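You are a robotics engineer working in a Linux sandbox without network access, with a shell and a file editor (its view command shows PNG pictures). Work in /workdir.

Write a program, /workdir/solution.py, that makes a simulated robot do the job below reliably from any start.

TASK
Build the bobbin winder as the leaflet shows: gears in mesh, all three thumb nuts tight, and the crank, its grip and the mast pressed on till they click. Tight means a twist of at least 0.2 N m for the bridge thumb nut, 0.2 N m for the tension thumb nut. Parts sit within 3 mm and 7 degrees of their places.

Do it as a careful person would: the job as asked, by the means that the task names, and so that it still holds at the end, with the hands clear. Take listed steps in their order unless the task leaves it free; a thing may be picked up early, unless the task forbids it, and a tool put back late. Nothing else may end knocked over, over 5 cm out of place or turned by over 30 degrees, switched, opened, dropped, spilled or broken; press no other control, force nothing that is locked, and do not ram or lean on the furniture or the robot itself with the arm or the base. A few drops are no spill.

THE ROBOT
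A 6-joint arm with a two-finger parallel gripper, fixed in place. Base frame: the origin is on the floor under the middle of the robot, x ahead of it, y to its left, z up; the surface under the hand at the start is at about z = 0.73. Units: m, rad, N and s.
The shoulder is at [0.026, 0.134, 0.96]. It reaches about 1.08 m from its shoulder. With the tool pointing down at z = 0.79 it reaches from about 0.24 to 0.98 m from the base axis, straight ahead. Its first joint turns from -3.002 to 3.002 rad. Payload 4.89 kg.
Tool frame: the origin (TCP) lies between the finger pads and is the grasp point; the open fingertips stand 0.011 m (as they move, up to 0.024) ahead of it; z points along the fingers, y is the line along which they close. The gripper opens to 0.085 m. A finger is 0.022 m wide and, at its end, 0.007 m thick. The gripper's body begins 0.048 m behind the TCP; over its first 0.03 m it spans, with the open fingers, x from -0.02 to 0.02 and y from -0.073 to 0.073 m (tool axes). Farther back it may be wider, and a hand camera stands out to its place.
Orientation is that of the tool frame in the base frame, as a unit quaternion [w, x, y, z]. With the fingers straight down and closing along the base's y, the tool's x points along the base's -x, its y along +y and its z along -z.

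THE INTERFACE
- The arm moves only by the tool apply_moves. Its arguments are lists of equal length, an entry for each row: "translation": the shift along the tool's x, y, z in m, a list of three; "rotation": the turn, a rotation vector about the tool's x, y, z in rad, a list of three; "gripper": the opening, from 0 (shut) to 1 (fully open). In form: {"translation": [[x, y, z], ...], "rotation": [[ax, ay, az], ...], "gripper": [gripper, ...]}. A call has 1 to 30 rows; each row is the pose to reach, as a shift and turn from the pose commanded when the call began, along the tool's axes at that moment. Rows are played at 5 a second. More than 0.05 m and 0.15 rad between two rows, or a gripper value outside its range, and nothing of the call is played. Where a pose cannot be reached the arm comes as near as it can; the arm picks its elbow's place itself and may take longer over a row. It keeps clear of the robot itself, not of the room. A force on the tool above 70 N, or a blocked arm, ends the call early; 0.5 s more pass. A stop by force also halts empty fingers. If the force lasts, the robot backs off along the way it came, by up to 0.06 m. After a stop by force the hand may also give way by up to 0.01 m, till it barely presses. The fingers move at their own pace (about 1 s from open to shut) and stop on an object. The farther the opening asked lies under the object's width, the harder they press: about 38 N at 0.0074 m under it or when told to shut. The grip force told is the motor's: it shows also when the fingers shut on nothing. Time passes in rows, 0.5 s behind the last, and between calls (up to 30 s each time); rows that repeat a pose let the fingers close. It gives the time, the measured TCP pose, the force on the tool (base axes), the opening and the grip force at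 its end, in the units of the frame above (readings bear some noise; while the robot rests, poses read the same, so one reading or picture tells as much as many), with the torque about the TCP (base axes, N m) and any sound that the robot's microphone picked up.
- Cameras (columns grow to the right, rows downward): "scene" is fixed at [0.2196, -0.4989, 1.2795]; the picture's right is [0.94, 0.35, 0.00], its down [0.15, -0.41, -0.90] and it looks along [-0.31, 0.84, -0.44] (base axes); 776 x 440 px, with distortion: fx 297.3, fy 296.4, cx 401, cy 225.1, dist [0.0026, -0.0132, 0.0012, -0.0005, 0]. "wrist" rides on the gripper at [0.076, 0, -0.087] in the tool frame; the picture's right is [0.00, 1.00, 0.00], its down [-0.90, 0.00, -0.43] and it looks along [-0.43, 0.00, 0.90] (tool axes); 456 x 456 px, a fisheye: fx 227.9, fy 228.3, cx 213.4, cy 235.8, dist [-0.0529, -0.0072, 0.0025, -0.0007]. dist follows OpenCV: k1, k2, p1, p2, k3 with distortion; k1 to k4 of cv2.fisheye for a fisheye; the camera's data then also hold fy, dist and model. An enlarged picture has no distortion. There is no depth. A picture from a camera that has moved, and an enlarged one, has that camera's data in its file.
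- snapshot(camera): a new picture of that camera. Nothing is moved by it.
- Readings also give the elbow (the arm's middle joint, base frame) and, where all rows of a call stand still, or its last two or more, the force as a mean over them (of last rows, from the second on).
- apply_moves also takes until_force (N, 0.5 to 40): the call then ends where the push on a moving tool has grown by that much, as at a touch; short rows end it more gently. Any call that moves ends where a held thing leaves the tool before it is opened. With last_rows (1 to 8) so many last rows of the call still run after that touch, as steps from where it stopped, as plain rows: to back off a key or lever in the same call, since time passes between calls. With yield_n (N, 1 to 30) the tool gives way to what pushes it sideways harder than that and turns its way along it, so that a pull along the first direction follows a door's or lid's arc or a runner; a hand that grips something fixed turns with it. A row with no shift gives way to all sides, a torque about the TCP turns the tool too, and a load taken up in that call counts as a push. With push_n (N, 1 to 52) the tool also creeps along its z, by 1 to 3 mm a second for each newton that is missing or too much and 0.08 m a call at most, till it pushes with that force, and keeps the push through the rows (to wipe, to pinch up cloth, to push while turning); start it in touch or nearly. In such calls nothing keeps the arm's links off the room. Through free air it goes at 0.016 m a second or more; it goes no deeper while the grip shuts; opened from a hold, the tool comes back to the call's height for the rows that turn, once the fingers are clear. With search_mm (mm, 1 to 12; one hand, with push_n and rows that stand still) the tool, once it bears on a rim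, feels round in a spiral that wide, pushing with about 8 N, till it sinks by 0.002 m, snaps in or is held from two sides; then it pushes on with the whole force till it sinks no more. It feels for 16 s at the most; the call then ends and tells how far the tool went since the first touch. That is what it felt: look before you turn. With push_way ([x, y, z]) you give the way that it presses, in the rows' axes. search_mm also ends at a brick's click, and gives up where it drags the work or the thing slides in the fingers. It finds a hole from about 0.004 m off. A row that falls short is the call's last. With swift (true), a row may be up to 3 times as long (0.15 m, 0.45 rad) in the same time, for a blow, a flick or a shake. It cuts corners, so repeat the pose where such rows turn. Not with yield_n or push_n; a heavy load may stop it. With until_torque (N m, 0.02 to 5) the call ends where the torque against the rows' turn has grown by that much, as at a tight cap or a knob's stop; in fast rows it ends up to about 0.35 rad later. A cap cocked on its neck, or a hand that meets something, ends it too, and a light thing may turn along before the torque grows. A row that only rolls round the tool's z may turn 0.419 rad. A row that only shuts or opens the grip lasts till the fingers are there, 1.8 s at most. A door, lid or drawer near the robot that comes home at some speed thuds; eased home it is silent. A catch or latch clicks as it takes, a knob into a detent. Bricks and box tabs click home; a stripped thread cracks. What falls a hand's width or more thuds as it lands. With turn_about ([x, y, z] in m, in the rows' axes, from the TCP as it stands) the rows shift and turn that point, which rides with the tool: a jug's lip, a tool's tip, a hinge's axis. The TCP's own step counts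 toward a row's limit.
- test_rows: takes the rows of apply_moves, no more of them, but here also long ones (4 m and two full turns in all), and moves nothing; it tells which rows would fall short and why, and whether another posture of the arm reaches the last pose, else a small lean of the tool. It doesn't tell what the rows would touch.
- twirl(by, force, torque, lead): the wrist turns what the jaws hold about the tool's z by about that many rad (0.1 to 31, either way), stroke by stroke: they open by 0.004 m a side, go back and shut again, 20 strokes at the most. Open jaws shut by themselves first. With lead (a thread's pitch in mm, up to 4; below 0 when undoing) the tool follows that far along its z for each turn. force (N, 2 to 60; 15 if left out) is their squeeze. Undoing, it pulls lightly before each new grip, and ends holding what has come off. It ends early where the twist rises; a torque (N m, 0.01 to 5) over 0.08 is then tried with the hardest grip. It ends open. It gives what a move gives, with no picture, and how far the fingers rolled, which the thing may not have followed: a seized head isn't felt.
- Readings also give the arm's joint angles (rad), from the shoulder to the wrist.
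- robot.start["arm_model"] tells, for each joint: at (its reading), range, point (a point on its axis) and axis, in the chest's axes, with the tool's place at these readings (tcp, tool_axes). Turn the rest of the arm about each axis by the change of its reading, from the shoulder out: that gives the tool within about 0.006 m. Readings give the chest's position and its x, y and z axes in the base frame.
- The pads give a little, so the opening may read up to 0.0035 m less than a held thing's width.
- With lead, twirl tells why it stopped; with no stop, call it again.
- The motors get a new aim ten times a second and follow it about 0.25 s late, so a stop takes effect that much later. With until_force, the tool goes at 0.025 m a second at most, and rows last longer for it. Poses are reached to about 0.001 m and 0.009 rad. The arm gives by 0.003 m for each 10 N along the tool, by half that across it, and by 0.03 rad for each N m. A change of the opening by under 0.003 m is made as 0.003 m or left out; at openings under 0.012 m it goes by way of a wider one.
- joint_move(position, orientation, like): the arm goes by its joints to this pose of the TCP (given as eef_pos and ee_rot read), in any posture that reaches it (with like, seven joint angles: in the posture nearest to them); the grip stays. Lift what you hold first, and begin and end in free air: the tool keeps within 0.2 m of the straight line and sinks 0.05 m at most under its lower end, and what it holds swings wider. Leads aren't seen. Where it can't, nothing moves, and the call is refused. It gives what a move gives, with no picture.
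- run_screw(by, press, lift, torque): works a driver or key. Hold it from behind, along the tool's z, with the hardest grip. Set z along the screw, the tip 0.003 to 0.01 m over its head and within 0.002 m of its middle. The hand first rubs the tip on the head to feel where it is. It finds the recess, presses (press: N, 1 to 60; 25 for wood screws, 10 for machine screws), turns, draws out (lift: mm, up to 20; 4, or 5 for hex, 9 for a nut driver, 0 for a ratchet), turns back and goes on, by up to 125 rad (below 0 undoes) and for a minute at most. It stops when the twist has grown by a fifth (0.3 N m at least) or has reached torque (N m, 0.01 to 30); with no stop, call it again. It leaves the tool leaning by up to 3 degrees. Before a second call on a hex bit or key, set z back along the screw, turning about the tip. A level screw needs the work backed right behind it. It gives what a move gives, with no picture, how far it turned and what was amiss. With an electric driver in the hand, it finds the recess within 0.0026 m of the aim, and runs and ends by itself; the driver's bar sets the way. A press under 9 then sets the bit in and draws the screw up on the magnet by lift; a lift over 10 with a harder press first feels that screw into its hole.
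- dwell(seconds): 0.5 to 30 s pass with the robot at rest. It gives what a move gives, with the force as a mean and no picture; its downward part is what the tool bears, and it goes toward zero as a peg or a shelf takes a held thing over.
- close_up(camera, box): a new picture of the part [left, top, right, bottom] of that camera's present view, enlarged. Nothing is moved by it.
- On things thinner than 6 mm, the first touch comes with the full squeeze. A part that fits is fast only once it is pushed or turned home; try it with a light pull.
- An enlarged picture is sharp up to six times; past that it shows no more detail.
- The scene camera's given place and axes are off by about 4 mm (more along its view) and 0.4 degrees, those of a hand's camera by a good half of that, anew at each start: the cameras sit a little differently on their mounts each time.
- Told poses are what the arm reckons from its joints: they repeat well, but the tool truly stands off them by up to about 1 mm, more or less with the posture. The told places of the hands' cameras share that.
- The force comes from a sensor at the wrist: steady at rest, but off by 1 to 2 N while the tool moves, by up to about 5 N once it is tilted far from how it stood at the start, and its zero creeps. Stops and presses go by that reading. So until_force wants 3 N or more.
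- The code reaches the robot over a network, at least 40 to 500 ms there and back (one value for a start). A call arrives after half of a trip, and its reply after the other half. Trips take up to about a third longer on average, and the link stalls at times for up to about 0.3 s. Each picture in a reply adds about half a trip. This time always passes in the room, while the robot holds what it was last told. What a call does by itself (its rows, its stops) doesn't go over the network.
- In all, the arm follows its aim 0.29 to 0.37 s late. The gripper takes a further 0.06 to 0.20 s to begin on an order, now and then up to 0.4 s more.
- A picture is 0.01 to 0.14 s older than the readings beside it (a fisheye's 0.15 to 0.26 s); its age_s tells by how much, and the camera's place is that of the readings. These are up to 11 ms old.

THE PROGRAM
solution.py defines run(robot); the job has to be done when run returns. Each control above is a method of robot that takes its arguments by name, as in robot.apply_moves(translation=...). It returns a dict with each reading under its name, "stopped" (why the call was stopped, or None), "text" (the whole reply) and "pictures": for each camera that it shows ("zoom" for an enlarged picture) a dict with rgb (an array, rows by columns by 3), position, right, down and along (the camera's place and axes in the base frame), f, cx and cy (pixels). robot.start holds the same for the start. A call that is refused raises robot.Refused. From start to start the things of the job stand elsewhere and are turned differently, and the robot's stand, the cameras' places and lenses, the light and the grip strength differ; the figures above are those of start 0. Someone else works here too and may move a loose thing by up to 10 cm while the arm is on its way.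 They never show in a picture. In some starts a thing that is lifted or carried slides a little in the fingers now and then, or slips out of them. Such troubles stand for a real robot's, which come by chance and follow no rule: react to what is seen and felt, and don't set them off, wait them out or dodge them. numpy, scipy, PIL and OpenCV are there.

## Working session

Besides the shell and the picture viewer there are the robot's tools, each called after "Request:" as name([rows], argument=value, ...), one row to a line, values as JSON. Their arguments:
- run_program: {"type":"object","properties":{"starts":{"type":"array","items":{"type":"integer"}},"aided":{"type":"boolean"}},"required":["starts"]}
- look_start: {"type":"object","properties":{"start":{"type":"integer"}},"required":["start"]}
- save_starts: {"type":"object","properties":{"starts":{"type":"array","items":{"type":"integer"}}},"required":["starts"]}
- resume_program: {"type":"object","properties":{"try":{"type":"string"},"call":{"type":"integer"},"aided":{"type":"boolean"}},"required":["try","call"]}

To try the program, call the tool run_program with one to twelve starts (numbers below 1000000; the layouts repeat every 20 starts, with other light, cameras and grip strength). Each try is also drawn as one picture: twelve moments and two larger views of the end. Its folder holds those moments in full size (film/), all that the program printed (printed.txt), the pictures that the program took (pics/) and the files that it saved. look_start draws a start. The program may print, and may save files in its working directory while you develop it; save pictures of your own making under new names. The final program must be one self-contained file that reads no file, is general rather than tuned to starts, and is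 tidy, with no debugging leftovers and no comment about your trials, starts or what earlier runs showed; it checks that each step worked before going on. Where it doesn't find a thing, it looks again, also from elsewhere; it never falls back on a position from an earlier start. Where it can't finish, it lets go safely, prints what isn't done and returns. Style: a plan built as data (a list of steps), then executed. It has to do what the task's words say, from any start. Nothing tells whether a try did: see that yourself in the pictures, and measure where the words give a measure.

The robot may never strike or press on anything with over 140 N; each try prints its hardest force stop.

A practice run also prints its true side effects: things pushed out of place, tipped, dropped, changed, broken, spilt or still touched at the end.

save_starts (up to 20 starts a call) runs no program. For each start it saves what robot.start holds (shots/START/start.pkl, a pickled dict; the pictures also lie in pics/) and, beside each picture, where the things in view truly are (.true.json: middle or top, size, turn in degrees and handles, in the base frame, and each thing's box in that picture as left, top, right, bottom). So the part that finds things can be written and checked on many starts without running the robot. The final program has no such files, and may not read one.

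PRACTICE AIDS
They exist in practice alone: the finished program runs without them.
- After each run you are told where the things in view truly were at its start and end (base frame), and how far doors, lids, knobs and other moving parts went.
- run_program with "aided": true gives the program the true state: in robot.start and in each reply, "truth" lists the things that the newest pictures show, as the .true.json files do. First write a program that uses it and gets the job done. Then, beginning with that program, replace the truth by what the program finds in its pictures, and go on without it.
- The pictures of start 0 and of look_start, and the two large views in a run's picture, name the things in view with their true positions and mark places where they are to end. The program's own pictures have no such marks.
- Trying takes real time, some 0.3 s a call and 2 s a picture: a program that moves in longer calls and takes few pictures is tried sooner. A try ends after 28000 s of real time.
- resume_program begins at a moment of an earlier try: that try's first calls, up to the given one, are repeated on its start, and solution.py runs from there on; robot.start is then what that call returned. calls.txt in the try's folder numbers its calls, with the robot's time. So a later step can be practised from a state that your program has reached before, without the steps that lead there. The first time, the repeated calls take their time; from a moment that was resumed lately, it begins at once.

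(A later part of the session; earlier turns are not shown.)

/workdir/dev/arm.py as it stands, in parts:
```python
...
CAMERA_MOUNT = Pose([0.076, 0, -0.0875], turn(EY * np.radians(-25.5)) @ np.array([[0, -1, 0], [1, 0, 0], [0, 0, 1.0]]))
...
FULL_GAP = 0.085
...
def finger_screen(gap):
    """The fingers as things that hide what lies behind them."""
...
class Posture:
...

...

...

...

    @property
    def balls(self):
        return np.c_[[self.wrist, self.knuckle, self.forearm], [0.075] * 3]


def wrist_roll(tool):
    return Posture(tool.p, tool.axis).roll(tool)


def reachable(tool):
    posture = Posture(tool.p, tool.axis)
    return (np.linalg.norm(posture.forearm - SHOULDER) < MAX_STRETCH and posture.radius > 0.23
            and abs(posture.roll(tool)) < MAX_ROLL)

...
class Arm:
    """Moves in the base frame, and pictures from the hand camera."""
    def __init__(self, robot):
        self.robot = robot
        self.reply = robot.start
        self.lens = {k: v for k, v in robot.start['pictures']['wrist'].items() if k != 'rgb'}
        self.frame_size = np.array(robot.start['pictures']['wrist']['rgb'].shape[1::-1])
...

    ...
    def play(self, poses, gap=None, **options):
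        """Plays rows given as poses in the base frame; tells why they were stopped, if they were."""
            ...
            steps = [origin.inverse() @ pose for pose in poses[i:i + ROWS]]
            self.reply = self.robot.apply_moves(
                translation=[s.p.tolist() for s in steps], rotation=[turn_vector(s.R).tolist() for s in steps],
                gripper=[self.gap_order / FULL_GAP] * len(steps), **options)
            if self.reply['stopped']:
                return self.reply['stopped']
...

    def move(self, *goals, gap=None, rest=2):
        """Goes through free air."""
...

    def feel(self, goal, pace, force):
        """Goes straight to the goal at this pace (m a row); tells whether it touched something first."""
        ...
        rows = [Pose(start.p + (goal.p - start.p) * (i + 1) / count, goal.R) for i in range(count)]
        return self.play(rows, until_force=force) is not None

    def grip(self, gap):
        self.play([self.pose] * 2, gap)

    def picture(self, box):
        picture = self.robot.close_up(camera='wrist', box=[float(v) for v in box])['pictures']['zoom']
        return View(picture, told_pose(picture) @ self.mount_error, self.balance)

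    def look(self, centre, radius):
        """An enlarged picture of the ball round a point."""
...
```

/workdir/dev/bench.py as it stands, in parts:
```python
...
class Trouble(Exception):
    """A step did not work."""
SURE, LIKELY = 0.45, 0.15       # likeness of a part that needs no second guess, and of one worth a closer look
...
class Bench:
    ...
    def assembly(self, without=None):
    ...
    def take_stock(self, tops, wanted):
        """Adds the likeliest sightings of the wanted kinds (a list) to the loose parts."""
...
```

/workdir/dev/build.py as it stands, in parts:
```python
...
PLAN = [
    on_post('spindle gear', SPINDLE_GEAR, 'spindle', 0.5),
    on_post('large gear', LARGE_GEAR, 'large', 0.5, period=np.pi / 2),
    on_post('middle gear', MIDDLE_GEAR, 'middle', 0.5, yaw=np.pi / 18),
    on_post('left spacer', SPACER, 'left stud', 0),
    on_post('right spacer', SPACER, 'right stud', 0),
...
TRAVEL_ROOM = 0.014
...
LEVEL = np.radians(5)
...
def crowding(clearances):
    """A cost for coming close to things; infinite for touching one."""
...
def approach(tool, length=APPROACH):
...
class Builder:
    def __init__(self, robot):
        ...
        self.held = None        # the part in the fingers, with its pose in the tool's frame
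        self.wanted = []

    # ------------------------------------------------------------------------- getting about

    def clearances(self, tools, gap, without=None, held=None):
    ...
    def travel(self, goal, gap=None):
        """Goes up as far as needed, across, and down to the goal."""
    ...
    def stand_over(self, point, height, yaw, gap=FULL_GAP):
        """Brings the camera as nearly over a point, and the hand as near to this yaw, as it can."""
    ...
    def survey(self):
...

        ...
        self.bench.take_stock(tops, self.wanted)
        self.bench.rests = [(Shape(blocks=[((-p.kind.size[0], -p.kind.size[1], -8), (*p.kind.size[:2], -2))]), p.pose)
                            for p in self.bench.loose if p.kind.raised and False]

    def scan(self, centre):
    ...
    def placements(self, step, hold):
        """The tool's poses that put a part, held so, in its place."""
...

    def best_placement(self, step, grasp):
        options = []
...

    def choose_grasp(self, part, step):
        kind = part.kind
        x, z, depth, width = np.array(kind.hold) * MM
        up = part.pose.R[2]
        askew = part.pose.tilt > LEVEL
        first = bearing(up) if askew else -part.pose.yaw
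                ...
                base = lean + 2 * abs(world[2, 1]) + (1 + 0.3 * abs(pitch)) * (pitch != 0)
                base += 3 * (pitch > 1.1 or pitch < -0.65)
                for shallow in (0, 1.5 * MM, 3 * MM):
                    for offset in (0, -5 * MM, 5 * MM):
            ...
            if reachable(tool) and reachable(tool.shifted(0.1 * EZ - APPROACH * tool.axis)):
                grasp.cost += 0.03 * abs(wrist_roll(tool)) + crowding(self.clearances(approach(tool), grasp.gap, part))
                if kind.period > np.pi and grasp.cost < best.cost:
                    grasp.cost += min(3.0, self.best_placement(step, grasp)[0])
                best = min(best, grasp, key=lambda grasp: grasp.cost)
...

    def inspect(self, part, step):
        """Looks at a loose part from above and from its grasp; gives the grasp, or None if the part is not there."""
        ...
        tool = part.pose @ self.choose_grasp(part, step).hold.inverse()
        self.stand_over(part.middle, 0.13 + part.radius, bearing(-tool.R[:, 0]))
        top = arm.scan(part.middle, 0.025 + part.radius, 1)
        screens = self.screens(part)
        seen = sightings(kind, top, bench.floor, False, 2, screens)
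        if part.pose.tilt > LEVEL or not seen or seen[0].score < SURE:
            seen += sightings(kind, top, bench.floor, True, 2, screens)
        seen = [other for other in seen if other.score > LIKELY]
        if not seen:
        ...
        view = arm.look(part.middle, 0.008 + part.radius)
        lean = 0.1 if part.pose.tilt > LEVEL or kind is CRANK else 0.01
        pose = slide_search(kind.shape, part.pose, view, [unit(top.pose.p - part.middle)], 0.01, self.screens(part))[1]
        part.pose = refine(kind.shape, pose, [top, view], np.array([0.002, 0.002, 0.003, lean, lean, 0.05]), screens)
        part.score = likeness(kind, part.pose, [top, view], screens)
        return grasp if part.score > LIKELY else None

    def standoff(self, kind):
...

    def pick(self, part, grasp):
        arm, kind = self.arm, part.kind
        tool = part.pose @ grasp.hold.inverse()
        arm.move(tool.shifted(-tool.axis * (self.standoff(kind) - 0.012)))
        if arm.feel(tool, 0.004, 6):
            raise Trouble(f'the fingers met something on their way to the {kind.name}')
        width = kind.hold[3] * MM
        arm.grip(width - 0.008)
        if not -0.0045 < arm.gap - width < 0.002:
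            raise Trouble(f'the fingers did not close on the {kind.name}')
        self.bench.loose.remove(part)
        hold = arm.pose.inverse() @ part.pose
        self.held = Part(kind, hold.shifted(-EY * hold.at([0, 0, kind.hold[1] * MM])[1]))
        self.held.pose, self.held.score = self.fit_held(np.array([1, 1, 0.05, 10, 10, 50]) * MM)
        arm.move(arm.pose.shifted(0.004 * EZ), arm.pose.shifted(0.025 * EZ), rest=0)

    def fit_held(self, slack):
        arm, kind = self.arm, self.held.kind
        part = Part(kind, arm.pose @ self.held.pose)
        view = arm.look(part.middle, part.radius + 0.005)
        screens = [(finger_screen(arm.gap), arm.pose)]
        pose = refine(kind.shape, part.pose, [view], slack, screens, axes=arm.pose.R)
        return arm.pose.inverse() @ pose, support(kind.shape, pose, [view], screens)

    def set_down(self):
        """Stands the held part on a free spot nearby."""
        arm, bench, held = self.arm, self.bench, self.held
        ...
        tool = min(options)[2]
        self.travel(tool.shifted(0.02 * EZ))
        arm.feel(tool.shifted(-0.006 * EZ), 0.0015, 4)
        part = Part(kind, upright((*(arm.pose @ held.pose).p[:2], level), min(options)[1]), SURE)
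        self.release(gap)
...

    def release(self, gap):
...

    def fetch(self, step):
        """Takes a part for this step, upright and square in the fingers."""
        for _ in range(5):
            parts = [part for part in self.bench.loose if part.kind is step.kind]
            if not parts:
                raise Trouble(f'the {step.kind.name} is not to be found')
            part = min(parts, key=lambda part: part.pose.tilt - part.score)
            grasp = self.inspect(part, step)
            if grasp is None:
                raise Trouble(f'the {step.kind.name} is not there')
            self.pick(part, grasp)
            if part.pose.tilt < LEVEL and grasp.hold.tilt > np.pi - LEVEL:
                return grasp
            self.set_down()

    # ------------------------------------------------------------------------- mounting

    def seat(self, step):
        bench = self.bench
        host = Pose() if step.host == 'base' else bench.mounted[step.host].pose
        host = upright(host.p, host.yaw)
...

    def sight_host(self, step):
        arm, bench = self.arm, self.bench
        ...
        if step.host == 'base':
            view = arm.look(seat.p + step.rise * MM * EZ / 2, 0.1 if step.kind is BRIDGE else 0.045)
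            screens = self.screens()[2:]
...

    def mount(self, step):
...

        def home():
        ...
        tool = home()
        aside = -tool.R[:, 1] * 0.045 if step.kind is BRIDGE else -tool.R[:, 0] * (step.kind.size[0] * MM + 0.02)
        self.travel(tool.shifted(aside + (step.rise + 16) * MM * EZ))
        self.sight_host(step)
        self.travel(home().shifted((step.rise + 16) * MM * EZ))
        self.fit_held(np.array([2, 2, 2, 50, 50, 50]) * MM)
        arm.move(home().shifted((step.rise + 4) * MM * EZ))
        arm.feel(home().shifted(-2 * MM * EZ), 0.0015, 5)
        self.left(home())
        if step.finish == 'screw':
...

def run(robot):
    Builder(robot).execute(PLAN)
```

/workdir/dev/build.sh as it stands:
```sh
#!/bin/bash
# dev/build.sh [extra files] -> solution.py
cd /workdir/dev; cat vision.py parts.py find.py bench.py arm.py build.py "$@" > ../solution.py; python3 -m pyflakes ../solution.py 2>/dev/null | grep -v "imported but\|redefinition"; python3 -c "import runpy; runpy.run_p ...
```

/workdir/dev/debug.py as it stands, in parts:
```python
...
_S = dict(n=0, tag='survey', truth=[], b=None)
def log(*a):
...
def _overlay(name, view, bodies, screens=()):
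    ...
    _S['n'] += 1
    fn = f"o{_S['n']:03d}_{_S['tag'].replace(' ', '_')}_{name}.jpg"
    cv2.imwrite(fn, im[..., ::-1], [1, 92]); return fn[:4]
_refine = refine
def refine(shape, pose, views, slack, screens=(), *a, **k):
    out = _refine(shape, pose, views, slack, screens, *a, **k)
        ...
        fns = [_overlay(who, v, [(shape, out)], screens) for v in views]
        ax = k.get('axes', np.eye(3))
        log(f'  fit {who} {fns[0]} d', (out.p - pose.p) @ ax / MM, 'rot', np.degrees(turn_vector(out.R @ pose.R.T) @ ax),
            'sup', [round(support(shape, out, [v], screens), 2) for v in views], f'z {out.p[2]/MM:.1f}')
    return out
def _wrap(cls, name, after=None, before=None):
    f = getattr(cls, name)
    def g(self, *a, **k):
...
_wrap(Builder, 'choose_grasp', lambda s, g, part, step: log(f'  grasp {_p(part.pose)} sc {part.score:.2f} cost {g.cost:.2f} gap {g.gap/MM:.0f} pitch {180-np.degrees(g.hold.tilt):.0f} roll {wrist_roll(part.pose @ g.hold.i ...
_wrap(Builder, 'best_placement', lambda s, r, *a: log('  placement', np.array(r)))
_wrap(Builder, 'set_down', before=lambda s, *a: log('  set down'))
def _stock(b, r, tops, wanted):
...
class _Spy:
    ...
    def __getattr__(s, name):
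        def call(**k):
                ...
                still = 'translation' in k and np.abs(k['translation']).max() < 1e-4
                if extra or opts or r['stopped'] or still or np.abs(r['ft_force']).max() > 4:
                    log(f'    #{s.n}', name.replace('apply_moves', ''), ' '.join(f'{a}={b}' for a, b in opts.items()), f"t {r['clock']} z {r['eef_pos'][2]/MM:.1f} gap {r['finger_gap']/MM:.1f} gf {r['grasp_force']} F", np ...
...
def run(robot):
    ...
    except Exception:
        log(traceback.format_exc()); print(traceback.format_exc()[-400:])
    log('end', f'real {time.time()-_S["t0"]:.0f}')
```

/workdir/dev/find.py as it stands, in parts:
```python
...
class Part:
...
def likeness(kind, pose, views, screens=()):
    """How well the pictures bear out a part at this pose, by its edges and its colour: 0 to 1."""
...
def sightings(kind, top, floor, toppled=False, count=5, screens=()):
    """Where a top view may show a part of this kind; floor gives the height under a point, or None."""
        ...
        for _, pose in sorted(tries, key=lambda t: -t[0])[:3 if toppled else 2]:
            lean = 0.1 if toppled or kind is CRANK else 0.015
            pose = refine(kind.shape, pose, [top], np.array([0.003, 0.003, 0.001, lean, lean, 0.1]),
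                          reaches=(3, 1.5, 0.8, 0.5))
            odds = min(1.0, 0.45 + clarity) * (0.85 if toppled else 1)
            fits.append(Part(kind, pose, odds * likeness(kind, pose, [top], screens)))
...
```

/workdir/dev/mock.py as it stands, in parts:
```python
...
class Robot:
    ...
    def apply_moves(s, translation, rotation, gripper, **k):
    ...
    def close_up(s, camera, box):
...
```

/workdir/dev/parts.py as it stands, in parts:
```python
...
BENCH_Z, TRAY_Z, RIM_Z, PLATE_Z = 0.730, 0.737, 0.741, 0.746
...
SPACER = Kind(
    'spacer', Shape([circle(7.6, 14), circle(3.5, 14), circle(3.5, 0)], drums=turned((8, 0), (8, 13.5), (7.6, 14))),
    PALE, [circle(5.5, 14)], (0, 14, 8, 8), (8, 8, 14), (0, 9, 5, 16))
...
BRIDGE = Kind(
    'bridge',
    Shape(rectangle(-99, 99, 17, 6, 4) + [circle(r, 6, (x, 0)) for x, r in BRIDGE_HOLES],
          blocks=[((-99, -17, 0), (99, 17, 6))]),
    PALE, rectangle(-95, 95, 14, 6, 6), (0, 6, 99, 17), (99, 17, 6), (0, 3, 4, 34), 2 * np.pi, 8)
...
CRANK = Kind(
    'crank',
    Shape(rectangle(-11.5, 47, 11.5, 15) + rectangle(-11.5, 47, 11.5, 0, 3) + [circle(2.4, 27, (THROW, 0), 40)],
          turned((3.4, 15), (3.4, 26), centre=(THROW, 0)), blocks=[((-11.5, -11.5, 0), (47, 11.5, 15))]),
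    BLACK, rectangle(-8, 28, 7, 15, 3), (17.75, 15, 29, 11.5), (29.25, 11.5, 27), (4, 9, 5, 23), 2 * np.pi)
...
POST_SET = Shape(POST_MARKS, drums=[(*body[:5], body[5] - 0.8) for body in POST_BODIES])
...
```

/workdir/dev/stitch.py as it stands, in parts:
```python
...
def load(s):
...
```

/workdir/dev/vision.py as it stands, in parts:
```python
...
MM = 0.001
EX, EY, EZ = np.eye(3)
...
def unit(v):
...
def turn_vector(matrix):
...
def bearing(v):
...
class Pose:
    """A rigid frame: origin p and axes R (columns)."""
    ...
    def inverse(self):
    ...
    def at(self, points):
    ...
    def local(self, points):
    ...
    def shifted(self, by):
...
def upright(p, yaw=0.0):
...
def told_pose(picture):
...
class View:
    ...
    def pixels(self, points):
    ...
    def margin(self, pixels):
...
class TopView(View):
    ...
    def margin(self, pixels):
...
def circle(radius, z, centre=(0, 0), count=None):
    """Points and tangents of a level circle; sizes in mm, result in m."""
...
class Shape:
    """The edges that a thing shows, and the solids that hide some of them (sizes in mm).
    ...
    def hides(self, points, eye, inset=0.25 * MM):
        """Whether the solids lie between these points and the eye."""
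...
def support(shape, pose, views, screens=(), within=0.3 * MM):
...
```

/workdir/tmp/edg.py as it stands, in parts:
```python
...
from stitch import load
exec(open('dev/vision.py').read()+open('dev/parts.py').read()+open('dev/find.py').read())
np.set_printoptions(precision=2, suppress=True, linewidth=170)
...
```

View /workdir/tmp/a.png

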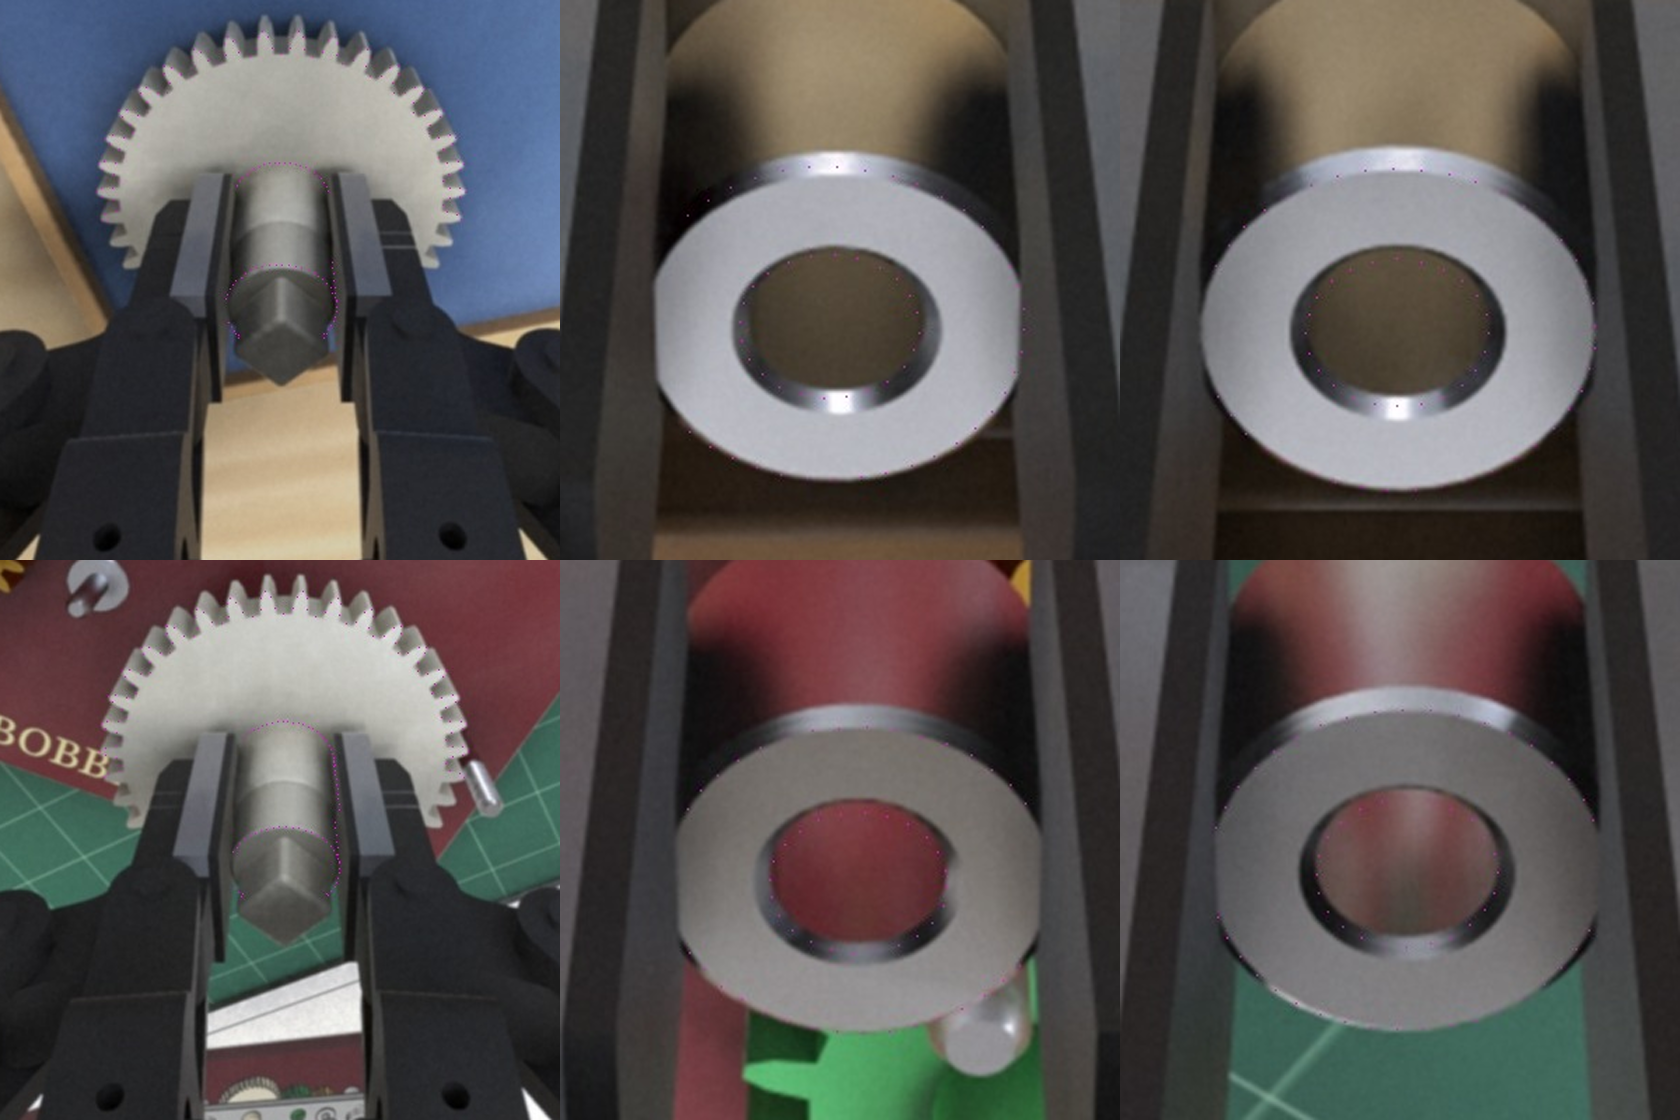

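```bash
cd /workdir && python3 - <<'EOF'
s=open('dev/arm.py').read()
s=s.replace("def feel(self, goal, pace, force):","def feel(self, goal, pace, force, **options):").replace("self.play(rows, until_force=force) is","self.play(rows, until_force=force, **options) is")
open('dev/arm.py','w').write(s)

s=open('dev/parts.py').read()
s=s.replace("Shape([circle(7.6, 14), circle(3.5, 14), circle(3.5, 0)]","Shape([circle(7.4, 14), circle(4.1, 14), circle(8, 0.5)]")
open('dev/parts.py','w').write(s)

s=open('dev/find.py').read()
s=s.replace('''            pose = refine(kind.shape, pose, [top], np.array([0.003, 0.003, 0.001, lean, lean, 0.1]),
                          reaches=(3, 1.5, 0.8, 0.5))
''','''            pose = refine(kind.shape, pose, [top], np.array([0.003, 0.003, lean / 100, lean, lean, 0.1]), screens,
                          reaches=(3, 1.5, 0.8, 0.5))
''').replace("lean = 0.1 if toppled or kind is CRANK else 0.015","lean = 0.1 if toppled or kind is CRANK else 0.003")
open('dev/find.py','w').write(s)

s=open('dev/build.py').read()
s=s.replace('''        self.stand_over(part.middle, 0.13 + part.radius, bearing(-tool.R[:, 0]))
''','''        self.stand_over(part.middle, 0.12 + 1.6 * part.radius, bearing(-tool.R[:, 0]))
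''')
s=s.replace('''        seen = sightings(kind, top, bench.floor, False, 2, screens)
        if part.pose.tilt > LEVEL or not seen or seen[0].score < SURE:
            seen += sightings(kind, top, bench.floor, True, 2, screens)
''','''        lean = 0.1 if part.pose.tilt > LEVEL or kind is CRANK else 0.002
        pose = slide_search(kind.shape, part.pose, top, (EX, EY), 0.005, screens)[1]
        pose = refine(kind.shape, pose, [top], np.array([0.002, 0.002, lean / 100, lean, lean, 0.05]), screens)
        seen = [Part(kind, pose, likeness(kind, pose, [top], screens))]
        for toppled in (False, True):
            if max(other.score for other in seen) < SURE:
                seen += sightings(kind, top, bench.floor, toppled, 2, screens)
''')
s=s.replace('''        lean = 0.1 if part.pose.tilt > LEVEL or kind is CRANK else 0.01
        pose = slide_search(kind.shape, part.pose, view, [unit(top.pose.p - part.middle)], 0.01, self.screens(part))[1]
        part.pose = refine(kind.shape, pose, [top, view], np.array([0.002, 0.002, 0.003, lean, lean, 0.05]), screens)
''','''        lean = 0.1 if part.pose.tilt > LEVEL or kind is CRANK else 0.002
        pose = part.pose
        if lean > 0.01:
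            pose = slide_search(kind.shape, pose, view, [unit(top.pose.p - part.middle)], 0.008, self.screens(part))[1]
        part.pose = refine(kind.shape, pose, [top, view], np.array([0.002, 0.002, lean / 30, lean, lean, 0.05]), screens)
''')
s=s.replace('''        self.held.pose, self.held.score = self.fit_held(np.array([1, 1, 0.05, 10, 10, 50]) * MM)
        arm.move(arm.pose.shifted(0.004 * EZ), arm.pose.shifted(0.025 * EZ), rest=0)
''','''        arm.move(arm.pose.shifted(0.004 * EZ), arm.pose.shifted(0.025 * EZ), rest=0)
        self.held.pose, self.held.score = self.fit_held(np.array([1, 1, 0.02, 2, 2, 50]) * MM)
''')
s=s.replace('''        aside = -tool.R[:, 1] * 0.045 if step.kind is BRIDGE else -tool.R[:, 0] * (step.kind.size[0] * MM + 0.02)
        self.travel(tool.shifted(aside + (step.rise + 16) * MM * EZ))
        self.sight_host(step)
        self.travel(home().shifted((step.rise + 16) * MM * EZ))
        self.fit_held(np.array([2, 2, 2, 50, 50, 50]) * MM)
        arm.move(home().shifted((step.rise + 4) * MM * EZ))
        arm.feel(home().shifted(-2 * MM * EZ), 0.0015, 5)
''','''        aside = -tool.R[:, 1] * 0.045 if step.kind is BRIDGE else -tool.R[:, 0] * CAMERA_MOUNT.p[0]
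        tool = tool.shifted(aside + (step.rise + 16) * MM * EZ)
        while self.clearances([tool], arm.gap, held=self.held).min() < TRAVEL_ROOM:
            tool = tool.shifted(0.01 * EZ)
        self.travel(tool)
        self.sight_host(step)
        self.travel(home().shifted((step.rise + 16) * MM * EZ))
        self.held.pose, _ = self.fit_held(np.array([1, 1, 0.02, 2, 2, 50]) * MM)
        arm.move(home().shifted((step.rise + 4) * MM * EZ))
        arm.feel(home().shifted(-3 * MM * EZ), 0.0015, 8, yield_n=2)
''')
s=s.replace("0.1 if step.kind is BRIDGE else 0.045)","0.11 if step.kind is BRIDGE else 0.06)")
open('dev/build.py','w').write(s)

s=open('dev/debug.py').read()
s=s.replace("""_{name}.jpg\"
    cv2.imwrite(fn, im[..., ::-1], [1, 92])""","""_{name}.png\"
    cv2.imwrite(fn, im[..., ::-1])""")
s=s.replace("""        ax = k.get('axes', np.eye(3))
""","""        ax = k.get('axes', np.eye(3))
        with open('fits.pkl', 'ab') as f:
            pickle.dump(dict(who=who, tag=_S['tag'], fn=fns[0], shape=_name(shape), start=(pose.p, pose.R), out=(out.p, out.R), axes=ax, slack=slack,
                             views=[(v.image.clip(0, 255).round().astype('u1'), v.lens, v.pose.p, v.pose.R) for v in views],
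                             screens=[(_name(sh), w.p, w.R) for sh, w in screens]), f)
""")
s=s.replace("_refine = refine\n","""def _name(shape):
    for n, v in globals().items():
        if n.isupper() and (v is shape or getattr(v, 'shape', None) is shape): return n
    return shape.blocks / MM
_refine = refine
""")
s=s.replace("_wrap(Builder, 'best_placement', lambda s, r, *a: log('  placement', np.array(r)))\n","")
s=s.replace("f'  fit {who} {fns[0]} d'","f'  {who} {fns[0]} d'")
s=s.replace("print(traceback.format_exc()[-400:])","print(traceback.format_exc()[-120:])")
s=s.replace("                if extra or opts or r['stopped'] or still or","                if extra or (opts and opts != {'until_force': 6}) or r['stopped'] or still or")
open('dev/debug.py','w').write(s)
EOF
dev/build.sh debug.py
cat > dev/lg.sh <<'EOF'
#!/bin/bash
# dev/lg.sh run [from-regex] : compact log
grep -v "^    [A-Za-z~^]\|^  File" /workdir/runs/$1*/log.txt | sed -n "/${2:-.}/,\$p" | sed 's/  */ /g; s/\[ /[/g; s/ \]/]/g' | cut -c1-${3:-210}
EOF
chmod +x dev/lg.sh
```

```text
(no output)
```

Request:
run_program(starts=[0])

```text
start 0: the program ran to its end; ended at 169 s after 92 calls; force stops 0; side effects: none; picture: runs/014_start0/film.png
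truly, at the start (base frame, m): winder base middle [0.403, 0.361, 0.765], turned 82.0 degrees; large gear middle [0.733, 0.154, 0.762], turned -16.0 degrees; middle gear middle [0.571, 0.105, 0.748], turned -119.0 degrees; spindle gear middle [0.664, 0.103, 0.755], turned -45.0 degrees; bridge spacer middle [0.531, 0.23, 0.737], turned -24.0 degrees; bridge spacer middle [0.444, 0.146, 0.737], turned -52.0 degrees; gear bridge middle [0.564, 0.186, 0.748], turned 45.0 degrees; bare steel bobbin middle [0.203, 0.564, 0.743], turned -44.0 degrees; tension disc middle [0.153, 0.52, 0.747], turned -46.0 degrees; tension disc middle [0.203, 0.468, 0.747], turned -46.0 degrees; tension felt middle [0.102, 0.571, 0.747], turned -46.0 degrees; tension spring middle [0.082, 0.479, 0.744], turned 119.0 degrees; cone holder middle [0.159, 0.61, 0.753], turned -46.0 degrees; small thread cone middle [0.339, 0.746, 0.769], turned 59.0 degrees; bridge thumb nut middle [0.649, 0.017, 0.744], turned 13.0 degrees; bridge thumb nut middle [0.243, 0.514, 0.744], turned -94.0 degrees
truly, at the end (base frame, m): winder base middle [0.403, 0.361, 0.765], turned 82.0 degrees; large gear middle [0.413, 0.432, 0.772], turned -119.0 degrees; middle gear middle [0.387, 0.494, 0.758], turned -56.0 degrees; spindle gear middle [0.401, 0.348, 0.765], turned -38.0 degrees; bridge spacer middle [0.531, 0.23, 0.737], turned -24.0 degrees; bridge spacer middle [0.444, 0.146, 0.737], turned -52.0 degrees; gear bridge middle [0.564, 0.186, 0.748], turned 45.0 degrees; bare steel bobbin middle [0.203, 0.564, 0.743], turned -44.0 degrees; tension disc middle [0.153, 0.52, 0.747], turned -46.0 degrees; tension disc middle [0.203, 0.468, 0.747], turned -46.0 degrees; tension felt middle [0.102, 0.571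, 0.747], turned -46.0 degrees; tension spring middle [0.082, 0.479, 0.744], turned 119.0 degrees; cone holder middle [0.159, 0.61, 0.753], turned -46.0 degrees; small thread cone middle [0.339, 0.746, 0.769], turned 59.0 degrees; bridge thumb nut middle [0.649, 0.017, 0.744], turned 13.0 degrees; bridge thumb nut middle [0.243, 0.514, 0.744], turned -94.0 degrees
 arm was stopped on its way: stopped in row 3: the held thing left the tool; the commanded pose is now the measured one
```

```bash
cd /workdir; dev/lg.sh 014 "== large"; tail -8 runs/014_start0/calls.txt
```

```text
== large gear t=103.1 real 93
 grasp [731.91 152.49 737.] yaw 4.5 tilt 0.2 sc 0.74 cost 0.08 gap 31 pitch 0 roll -0.55 [0. 0. 36.76]
 inspect o010 d [-0.15 -0.12 -0.] rot [0. 0.1 -0.03] sup [0.75] z 737.0
 grasp [732.01 152.97 737.] yaw 4.4 tilt 0.1 sc 0.74 cost 0.12 gap 31 pitch 0 roll 2.07 [0. 0. 36.76]
 inspect o011 d [-0.1 0.03 0.1] rot [-0.11 0.02 -0.02] sup [0.72, 0.65] z 737.1
 #68 t 122.1 z 773.7 gap 19.6 gf 28.6 F [0. 0.3 1.1] Tz 0.02 
 fit_held o013 d [-0.1 0.33 0.] rot [0.02 -0.03 0.09] sup [0.58] z 762.4
 sight_host o014 d [-0.07 -0.12 0.] rot [0. 0. -0.02] sup [0.8] z 746.0
 fit_held o015 d [-0.37 -0.99 -0.] rot [0.01 -0.02 0.] sup [0.61] z 787.9
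 #76 until_force=8 yield_n=2 t 138.5 z 783.7 gap 19.6 gf 29.7 F [0.2 0. 1.5] Tz 0.01 STOP: stopped in row 22: touch 
 left 0.60 side [0.32 -0.15]
 #77 t 140.0 z 783.7 gap 30.8 gf 0.0 F [-0.1 -0.5 1.1] Tz 0.01 
 mount o016 d [0.2 -0.37 0.47] rot [-0. 0.05 -0.77] sup [0.71] z 747.0
== middle gear t=141.8 real 128
 grasp [570. 103.9 737.] yaw 11.0 tilt 0.1 sc 0.87 cost 0.14 gap 25 pitch 0 roll -2.30 [0. 0. 36.45]
 inspect o017 d [0.09 -0.05 -0.] rot [0. -0. -0.01] sup [0.94] z 737.0
 grasp [569.98 104.44 737.] yaw 11.0 tilt 0.1 sc 0.87 cost 0.14 gap 25 pitch 0 roll -2.30 [0. 0. 36.45]
 inspect o018 d [-0.04 -0.01 0.05] rot [0.01 -0.01 -0.01] sup [0.93, 0.74] z 737.1
 #86 t 156.3 z 773.5 gap 14.8 gf 27.8 F [0.3 -0.5 0.6] Tz 0.02 
 fit_held o020 d [-0.04 0.53 0.] rot [-0.01 0.02 0.07] sup [0.72] z 761.9
 sight_host o021 d [-0.06 -0.24 0.] rot [-0. 0. 0.03] sup [0.73] z 746.0
 #92 t 168.6 z 848.2 gap 6.8 gf 0.1 F [0. -0.1 0.6] Tz 0.01 STOP: stopped in row 3: the held thing left the tool 
Traceback (most recent call last):
<run_path>.Trouble: the arm was stopped on its way: stopped in row 3: the held thing left the tool; the commanded pose is now the measured one

end real 151
85 154.5 s apply_moves
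86 156.3 s apply_moves
87 157.7 s apply_moves
88 157.9 s close_up
89 164.9 s apply_moves
90 166.9 s apply_moves
91 167.0 s close_up
92 168.6 s apply_moves
```

View /workdir/runs/014_start0/film.png

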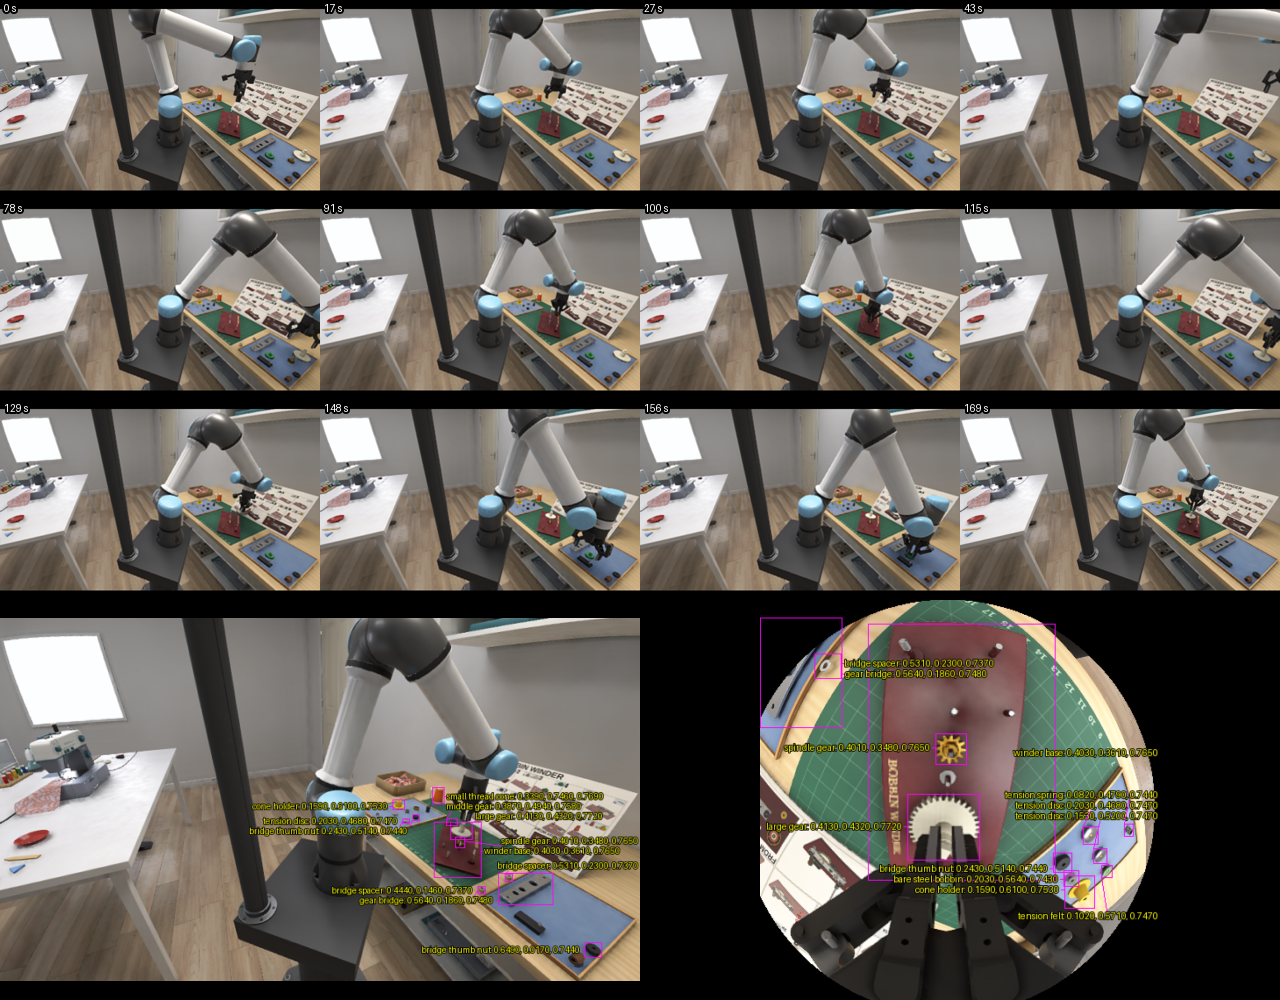

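```bash
cd /workdir && python3 - <<'EOF'
import pickle
exec(''.join(open(f'/workdir/dev/{n}.py').read() for n in ('vision','parts','find','bench','arm')))
np.set_printoptions(precision=2,suppress=True)
for k in range(0,20,2):
    s=pickle.load(open(f'shots/{k}/start.pkl','rb'))
    w,x,y,z=s['ee_rot']; T=Pose(s['eef_pos'],Rotation.from_quat([x,y,z,w]).as_matrix())
    m=s['arm_model']; T2=Pose(np.array(m['tcp'])+s['chest position'], Rotation.from_matrix(np.array(m['tool_axes']).T).as_matrix())
    c=s['pictures']['wrist']
    M=CAMERA_MOUNT.inverse()@T.inverse()@told_pose(c)
    print(k,M.p/MM,turn_vector(M.R)*1e3, c['f'],c['cx'],c['cy'],c['rgb'].shape)
EOF
```

```text
0 [-0.5   0.4  -0.08] [-1.54 -1.45 -0.86] 227.9 213.4 235.8 (456, 456, 3)
2 [ 0.2  -0.22  0.  ] [-1.1  -1.11 -0.2 ] 227.9 213.4 235.8 (456, 456, 3)
4 [-0.25 -0.13  0.27] [-0.88 -0.38 -0.71] 227.9 213.4 235.8 (456, 456, 3)
6 [0.4  0.18 0.09] [-0.12  0.71 -0.1 ] 227.9 213.4 235.8 (456, 456, 3)
8 [-0.55  0.36  0.12] [-0.44 -0.07 -0.92] 227.9 213.4 235.8 (456, 456, 3)
10 [0.3  0.49 0.18] [-0.01  1.38 -1.69] 227.9 213.4 235.8 (456, 456, 3)
12 [ 0.32 -0.32 -0.15] [-0.9  -0.34  0.52] 227.9 213.4 235.8 (456, 456, 3)
14 [0.3  0.86 0.3 ] [-0.43 -0.77  0.62] 227.9 213.4 235.8 (456, 456, 3)
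16 [-0.08  0.08 -0.4 ] [-0.88  1.18 -0.29] 227.9 213.4 235.8 (456, 456, 3)
18 [ 0.3  -0.09 -0.04] [ 0.11 -1.91 -1.8 ] 227.9 213.4 235.8 (456, 456, 3)
```

```bash
cd /workdir && python3 - <<'EOF'
import pickle,glob
exec(''.join(open(f'/workdir/dev/{n}.py').read() for n in ('vision','parts','find','bench','arm')))
np.set_printoptions(precision=2,suppress=True)
for run in ('011_start0','011_start9'):
    log,_=pickle.load(open(f'runs/{run}/log.pkl','rb'))
    last=None
    for tag,p,q,j,c in log:
        if tag==last: continue
        last=tag
        w,x,y,z=q; T=Pose(p,Rotation.from_quat([x,y,z,w]).as_matrix())
        M=CAMERA_MOUNT.inverse()@T.inverse()@told_pose(c)
        M2=T.inverse()@told_pose(c)
        print(run,tag,(M2.p-CAMERA_MOUNT.p)/MM,turn_vector(M.R)*1e3, 'world', (told_pose(c).p-(T@CAMERA_MOUNT).p)/MM)
EOF
```

```text
011_start0 0 [-0.   -0.7  -0.12] [ 2.06 -0.54 -0.87] world [ 0.36 -0.6   0.12]
011_start0 1 [-0.07 -0.39 -0.02] [ 1.75 -0.27 -0.68] world [ 0.26 -0.3   0.02]
011_start0 2 [ 0.43  0.38 -0.1 ] [ 1.79 -1.58  0.43] world [-0.31 -0.49  0.1 ]
011_start0 3 [-0.56  0.35 -0.42] [ 1.39  1.99 -0.62] world [-0.62 -0.22  0.42]
011_start0 4 [-0.58 -0.3   0.33] [-2.73 -2.19 -0.17] world [ 0.27 -0.59 -0.34]
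011_start0 5 [-0.79  0.23 -0.29] [-0.56  1.34  0.42] world [-0.01 -0.82  0.29]
011_start9 0 [-0.22  0.33 -0.16] [ 0.25 -1.45  0.93] world [-0.06  0.39  0.16]
011_start9 1 [ 0.16  0.5  -0.06] [-2.28 -0.42  1.2 ] world [-0.46  0.26  0.06]
011_start9 2 [-0.64  0.58 -0.11] [ 1.14 -1.98  1.7 ] world [-0.77  0.39  0.11]
011_start9 3 [-0.57 -0.08 -0.25] [ 1.9  -1.41  2.22] world [-0.57  0.08  0.25]
011_start9 4 [-0.06 -0.   -0.3 ] [-1.21 -0.05  1.02] world [ 0.06 -0.03  0.3 ]
011_start9 5 [-0.26 -0.12 -0.01] [ 0.15 -0.02  2.27] world [-0.14 -0.25  0.01]
```

```bash
cd /workdir
python3 - <<'EOF'
s=open('dev/arm.py').read()
s=s.replace('''        self.reply = robot.start
''','''        self.take(robot.start)
''')
s=s.replace('''    @property
    def pose(self):
        w, x, y, z = self.reply['ee_rot']
        return Pose(self.reply['eef_pos'], Rotation.from_quat([x, y, z, w]).as_matrix())

    @property
    def gap(self):
        return self.reply['finger_gap']

    @property
    def force(self):
        return np.array(self.reply.get('mean force', self.reply['ft_force']), float)
''','''    def take(self, reply):
        w, x, y, z = reply['ee_rot']
        self.pose = Pose(reply['eef_pos'], Rotation.from_quat([x, y, z, w]).as_matrix())
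        self.gap = reply['finger_gap']
        self.reply = reply
''')
s=s.replace('''            self.reply = self.robot.apply_moves(
                translation=[s.p.tolist() for s in steps], rotation=[turn_vector(s.R).tolist() for s in steps],
                gripper=[self.gap_order / FULL_GAP] * len(steps), **options)
''','''            self.take(self.robot.apply_moves(
                translation=[s.p.tolist() for s in steps], rotation=[turn_vector(s.R).tolist() for s in steps],
                gripper=[self.gap_order / FULL_GAP] * len(steps), **options))
''')
s=s.replace('''        picture = self.robot.close_up(camera='wrist', box=[float(v) for v in box])['pictures']['zoom']
''','''        """An enlarged picture; its camera's place tells the tool's pose more finely than the readings do."""
        self.take(self.robot.close_up(camera='wrist', box=[float(v) for v in box]))
        picture = self.reply['pictures']['zoom']
        self.pose = told_pose(picture) @ CAMERA_MOUNT.inverse()
''')
a=s.index('    def feel(self'); b=s.index('    def grip(self')
s=s[:a]+'''    def feel(self, start, way, pace, force, **options):
        """Goes straight from a pose nearby, at this pace (m a row); tells whether it touched something."""
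        count = int(np.ceil(np.linalg.norm(way) / pace))
        rows = [start.shifted(way * i / count) for i in range(count + 1)]
        return self.play(rows, until_force=force, **options) is not None

'''+s[b:]
open('dev/arm.py','w').write(s)

s=open('dev/bench.py').read()
s+='''
    def review(self, top):
        """Forgets the loose parts that a top view shows to be gone."""
        for part in list(self.loose):
            screens = self.assembly() + self.furniture + [other.body for other in self.loose if other is not part]
            hull = part.pose.at(part.kind.shape.hull)
            hidden = np.any([shape.hides(where.local(hull), where.local(top.pose.p)) for shape, where in screens], 0)
            if top.margin(top.pixels(hull)).min() > 3 and hidden.mean() < 0.2:
                pose = slide_search(part.kind.shape, part.pose, top, (EX, EY), 0.003)[1]
                if likeness(part.kind, pose, [top], screens) < LIKELY:
                    self.loose.remove(part)
'''
open('dev/bench.py','w').write(s)

s=open('dev/build.py').read()
s=s.replace('''        self.bench.rests = [(Shape(blocks=[((-p.kind.size[0], -p.kind.size[1], -8), (*p.kind.size[:2], -2))]), p.pose)
                            for p in self.bench.loose if p.kind.raised and False]
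''','''
    def missing(self):
        kinds = list(self.wanted)
        for part in self.bench.loose:
            kinds.remove(part.kind)
        return kinds

    def search(self, kind):
        """Looks over the bench, first where the part was last, till one of this kind shows."""
        bench = self.bench
        near = self.last_seen.get(kind, bench.frame.p)
        stations = [bench.front.at((x, y, 0)) for x in (0.15, 0.36) for y in np.linspace(-1, 1, 4) * (bench.spread + 0.12)]
        for centre in [near] + sorted(stations, key=lambda centre: np.linalg.norm(centre - near)):
            top = self.scan(centre * (1, 1, 0) + TRAY_Z * EZ)
            bench.review(top)
            bench.take_stock([top], self.missing())
            if any(part.kind is kind for part in bench.loose):
                return
        raise Trouble(f'the {kind.name} is not to be found')
''')
s=s.replace('''        self.wanted = []
''','''        self.wanted = []
        self.last_seen = {}
''')
a=s.index('    def best_placement'); b=s.index('    def choose_grasp')
s=s[:a]+'''    def best_placement(self, step, grasp, roll):
        best = np.inf, 0
        for angle, tool in sorted(self.placements(step, grasp.hold), key=lambda p: abs(wrist_roll(p[1]) - roll)):
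            cost = 0.08 * abs(wrist_roll(tool) - roll)
            if cost < best[0] - 0.1 and reachable(tool):
                best = min(best, (cost + crowding(self.clearances(approach(tool, 0.02), grasp.gap)), angle))
        return best

'''+s[b:]
s=s.replace("self.best_placement(step, grasp)[0])","self.best_placement(step, grasp, wrist_roll(tool))[0])")
s=s.replace('''                base += 3 * (pitch > 1.1 or pitch < -0.65)
''','''                base += 3 * (pitch > 1.1 or pitch < -0.65) + 0.08 * abs(wrist_roll(Pose(part.middle, world)) - roll)
''')
s=s.replace('''        up = part.pose.R[2]
''','''        up, roll = part.pose.R[2], wrist_roll(self.arm.pose)
''')
s=s.replace("grasp.cost += 0.03 * abs(wrist_roll(tool)) + crowding(","grasp.cost += crowding(")
a=s.index('    def pick(self'); b=s.index('    def set_down')
s=s[:a]+'''    def pick(self, part, grasp):
        arm, kind = self.arm, part.kind
        tool = part.pose @ grasp.hold.inverse()
        way = tool.axis * self.standoff(kind)
        if arm.feel(tool.shifted(-way), way, 0.004, 6):
            raise Trouble(f'the fingers met something on their way to the {kind.name}')
        width = kind.hold[3] * MM
        arm.grip(width - 0.008)
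        if not -0.0045 < arm.gap - width < 0.002:
            raise Trouble(f'the fingers did not close on the {kind.name}')
        self.bench.loose.remove(part)
        self.held = Part(kind, grasp.hold)
        self.held.pose, self.held.score = self.fit_held(np.array([1, 1, 0.02, 2, 2, 50]) * MM, part.pose)
        arm.move(arm.pose.shifted(0.004 * EZ), arm.pose.shifted(0.025 * EZ), rest=0)

    def fit_held(self, slack, pose=None):
        arm, kind = self.arm, self.held.kind
        part = Part(kind, arm.pose @ self.held.pose)
        view = arm.look(part.middle, part.radius + 0.005)
        screens = [(finger_screen(arm.gap), arm.pose)]
        pose = arm.pose @ self.held.pose if pose is None else pose
        pose = slide_search(kind.shape, pose, view, arm.pose.R.T[:2], 0.002, screens)[1]
        pose = refine(kind.shape, pose, [view], slack, screens, reaches=(0.8, 0.5, 0.4), axes=arm.pose.R)
        return arm.pose.inverse() @ pose, support(kind.shape, pose, [view], screens)

'''+s[b:]
s=s.replace('''        self.travel(tool.shifted(0.02 * EZ))
        arm.feel(tool.shifted(-0.006 * EZ), 0.0015, 4)
''','''        self.travel(tool.shifted(0.02 * EZ))
        arm.feel(tool.shifted(0.02 * EZ), -0.026 * EZ, 0.0015, 4)
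''')
a=s.index('    def fetch(self'); b=s.index('    # ------------------------------------------------------------------------- mounting')
s=s[:a]+'''    def fetch(self, step):
        """Takes a part for this step, upright and square in the fingers."""
        bench, kind = self.bench, step.kind
        for _ in range(8):
            if not any(part.kind is kind for part in bench.loose):
                self.search(kind)
            part = min((part for part in bench.loose if part.kind is kind), key=lambda part: part.pose.tilt - part.score)
            self.last_seen[kind] = part.middle
            grasp = self.inspect(part, step)
            if grasp is None:
                bench.loose.remove(part)
                bench.refuted.append(part)
                continue
            self.pick(part, grasp)
            if part.pose.tilt < LEVEL and grasp.hold.tilt > np.pi - LEVEL:
                return grasp
            self.set_down()
        raise Trouble(f'the {kind.name} cannot be taken up')

'''+s[b:]
a=s.index('    def sight_host'); b=s.index('def run(robot)')
s=s[:a]+'''    def sight_base(self, step):
        arm, bench = self.arm, self.bench
        view = arm.look(self.seat(step).p + 0.02 * arm.pose.R[:, 0], 0.09)
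        screens = self.screens()[2:]
        pose = slide_search(POST_SET, bench.base, view, (EX, EY), 0.003, screens)[1]
        pose = refine(POST_SET, pose, [view], np.array([1, 1, 0, 0, 0, 1]) * MM, screens)

    def sight_mounted(self, part, slack):
        arm, bench = self.arm, self.bench
        world = Part(part.kind, bench.base @ part.pose)
        view = arm.look(world.middle, world.radius + 0.01)
        pose = refine(part.kind.shape, world.pose, [view], slack, self.screens(part))
        part.pose = bench.base.inverse() @ pose

    def mount(self, step):
        arm, bench = self.arm, self.bench
        if step.host != 'base':
            host = bench.mounted[step.host]
            self.stand_over(self.seat(step).p, 0.15, bearing(-arm.pose.R[:, 0]))
            self.sight_mounted(host, np.array([1, 1, 0.02, 1, 1, 30]) * MM)
        grasp = self.fetch(step)
        grasp.hold = self.held.pose
        cost, angle = self.best_placement(step, grasp, wrist_roll(arm.pose))
        if cost == np.inf:
            raise Trouble(f'there is no room to mount the {step.name}')

        def home():
            return self.seat(step) @ upright((0, 0, 0), angle) @ self.held.pose.inverse()
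        hover = (step.rise + 10) * MM * EZ
        self.travel(home().shifted(hover))
        self.sight_base(step)
        self.held.pose, _ = self.fit_held(np.array([1, 1, 0.02, 2, 2, 50]) * MM)
        arm.feel(home().shifted(hover), -hover - 3 * MM * EZ, 0.0015, 8, yield_n=2)
        self.left(home())
        if step.finish == 'screw':
            for _ in range(5):
                arm.take(arm.robot.twirl(by=31, force=15, torque=0.3, lead=1.0))
                self.left(home())
                if 'twist' in arm.reply['text']:
                    break
        if step.finish == 'press':
            arm.play([arm.pose] * 15, push_n=48)
            self.left(home())
        part = Part(step.kind, bench.base.inverse() @ self.seat(step) @ upright((0, 0, 0), angle))
        self.release(grasp.gap)
        self.sight_mounted(part, np.array([0.1, 0.1, 3, 5, 5, 50]) * MM)
        bench.mounted[step.name] = part
        self.wanted.remove(step.kind)

    def left(self, home):
        return self.arm.pose.p[2] - home.p[2]

    def recover(self):
        arm = self.arm
        if self.held and arm.gap < self.held.kind.hold[3] * MM - 0.0045:
            self.last_seen[self.held.kind] = arm.pose.p
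            self.held = None
        arm.move(arm.pose.shifted(0.05 * EZ))
        if self.held:
            self.set_down()

    def execute(self, plan):
        self.wanted = [step.kind for step in PLAN]
        self.survey()
        for step in plan:
            for attempt in range(3):
                try:
                    self.mount(step)
                    break
                except Trouble as trouble:
                    print(step.name, trouble)
                    log('TROUBLE', trouble)
                    self.recover()
            else:
                break
        self.arm.move(self.arm.pose.shifted(0.08 * EZ))


'''+s[b:]
open('dev/build.py','w').write(s)
EOF
dev/build.sh debug.py
```

```text
(no output)
```

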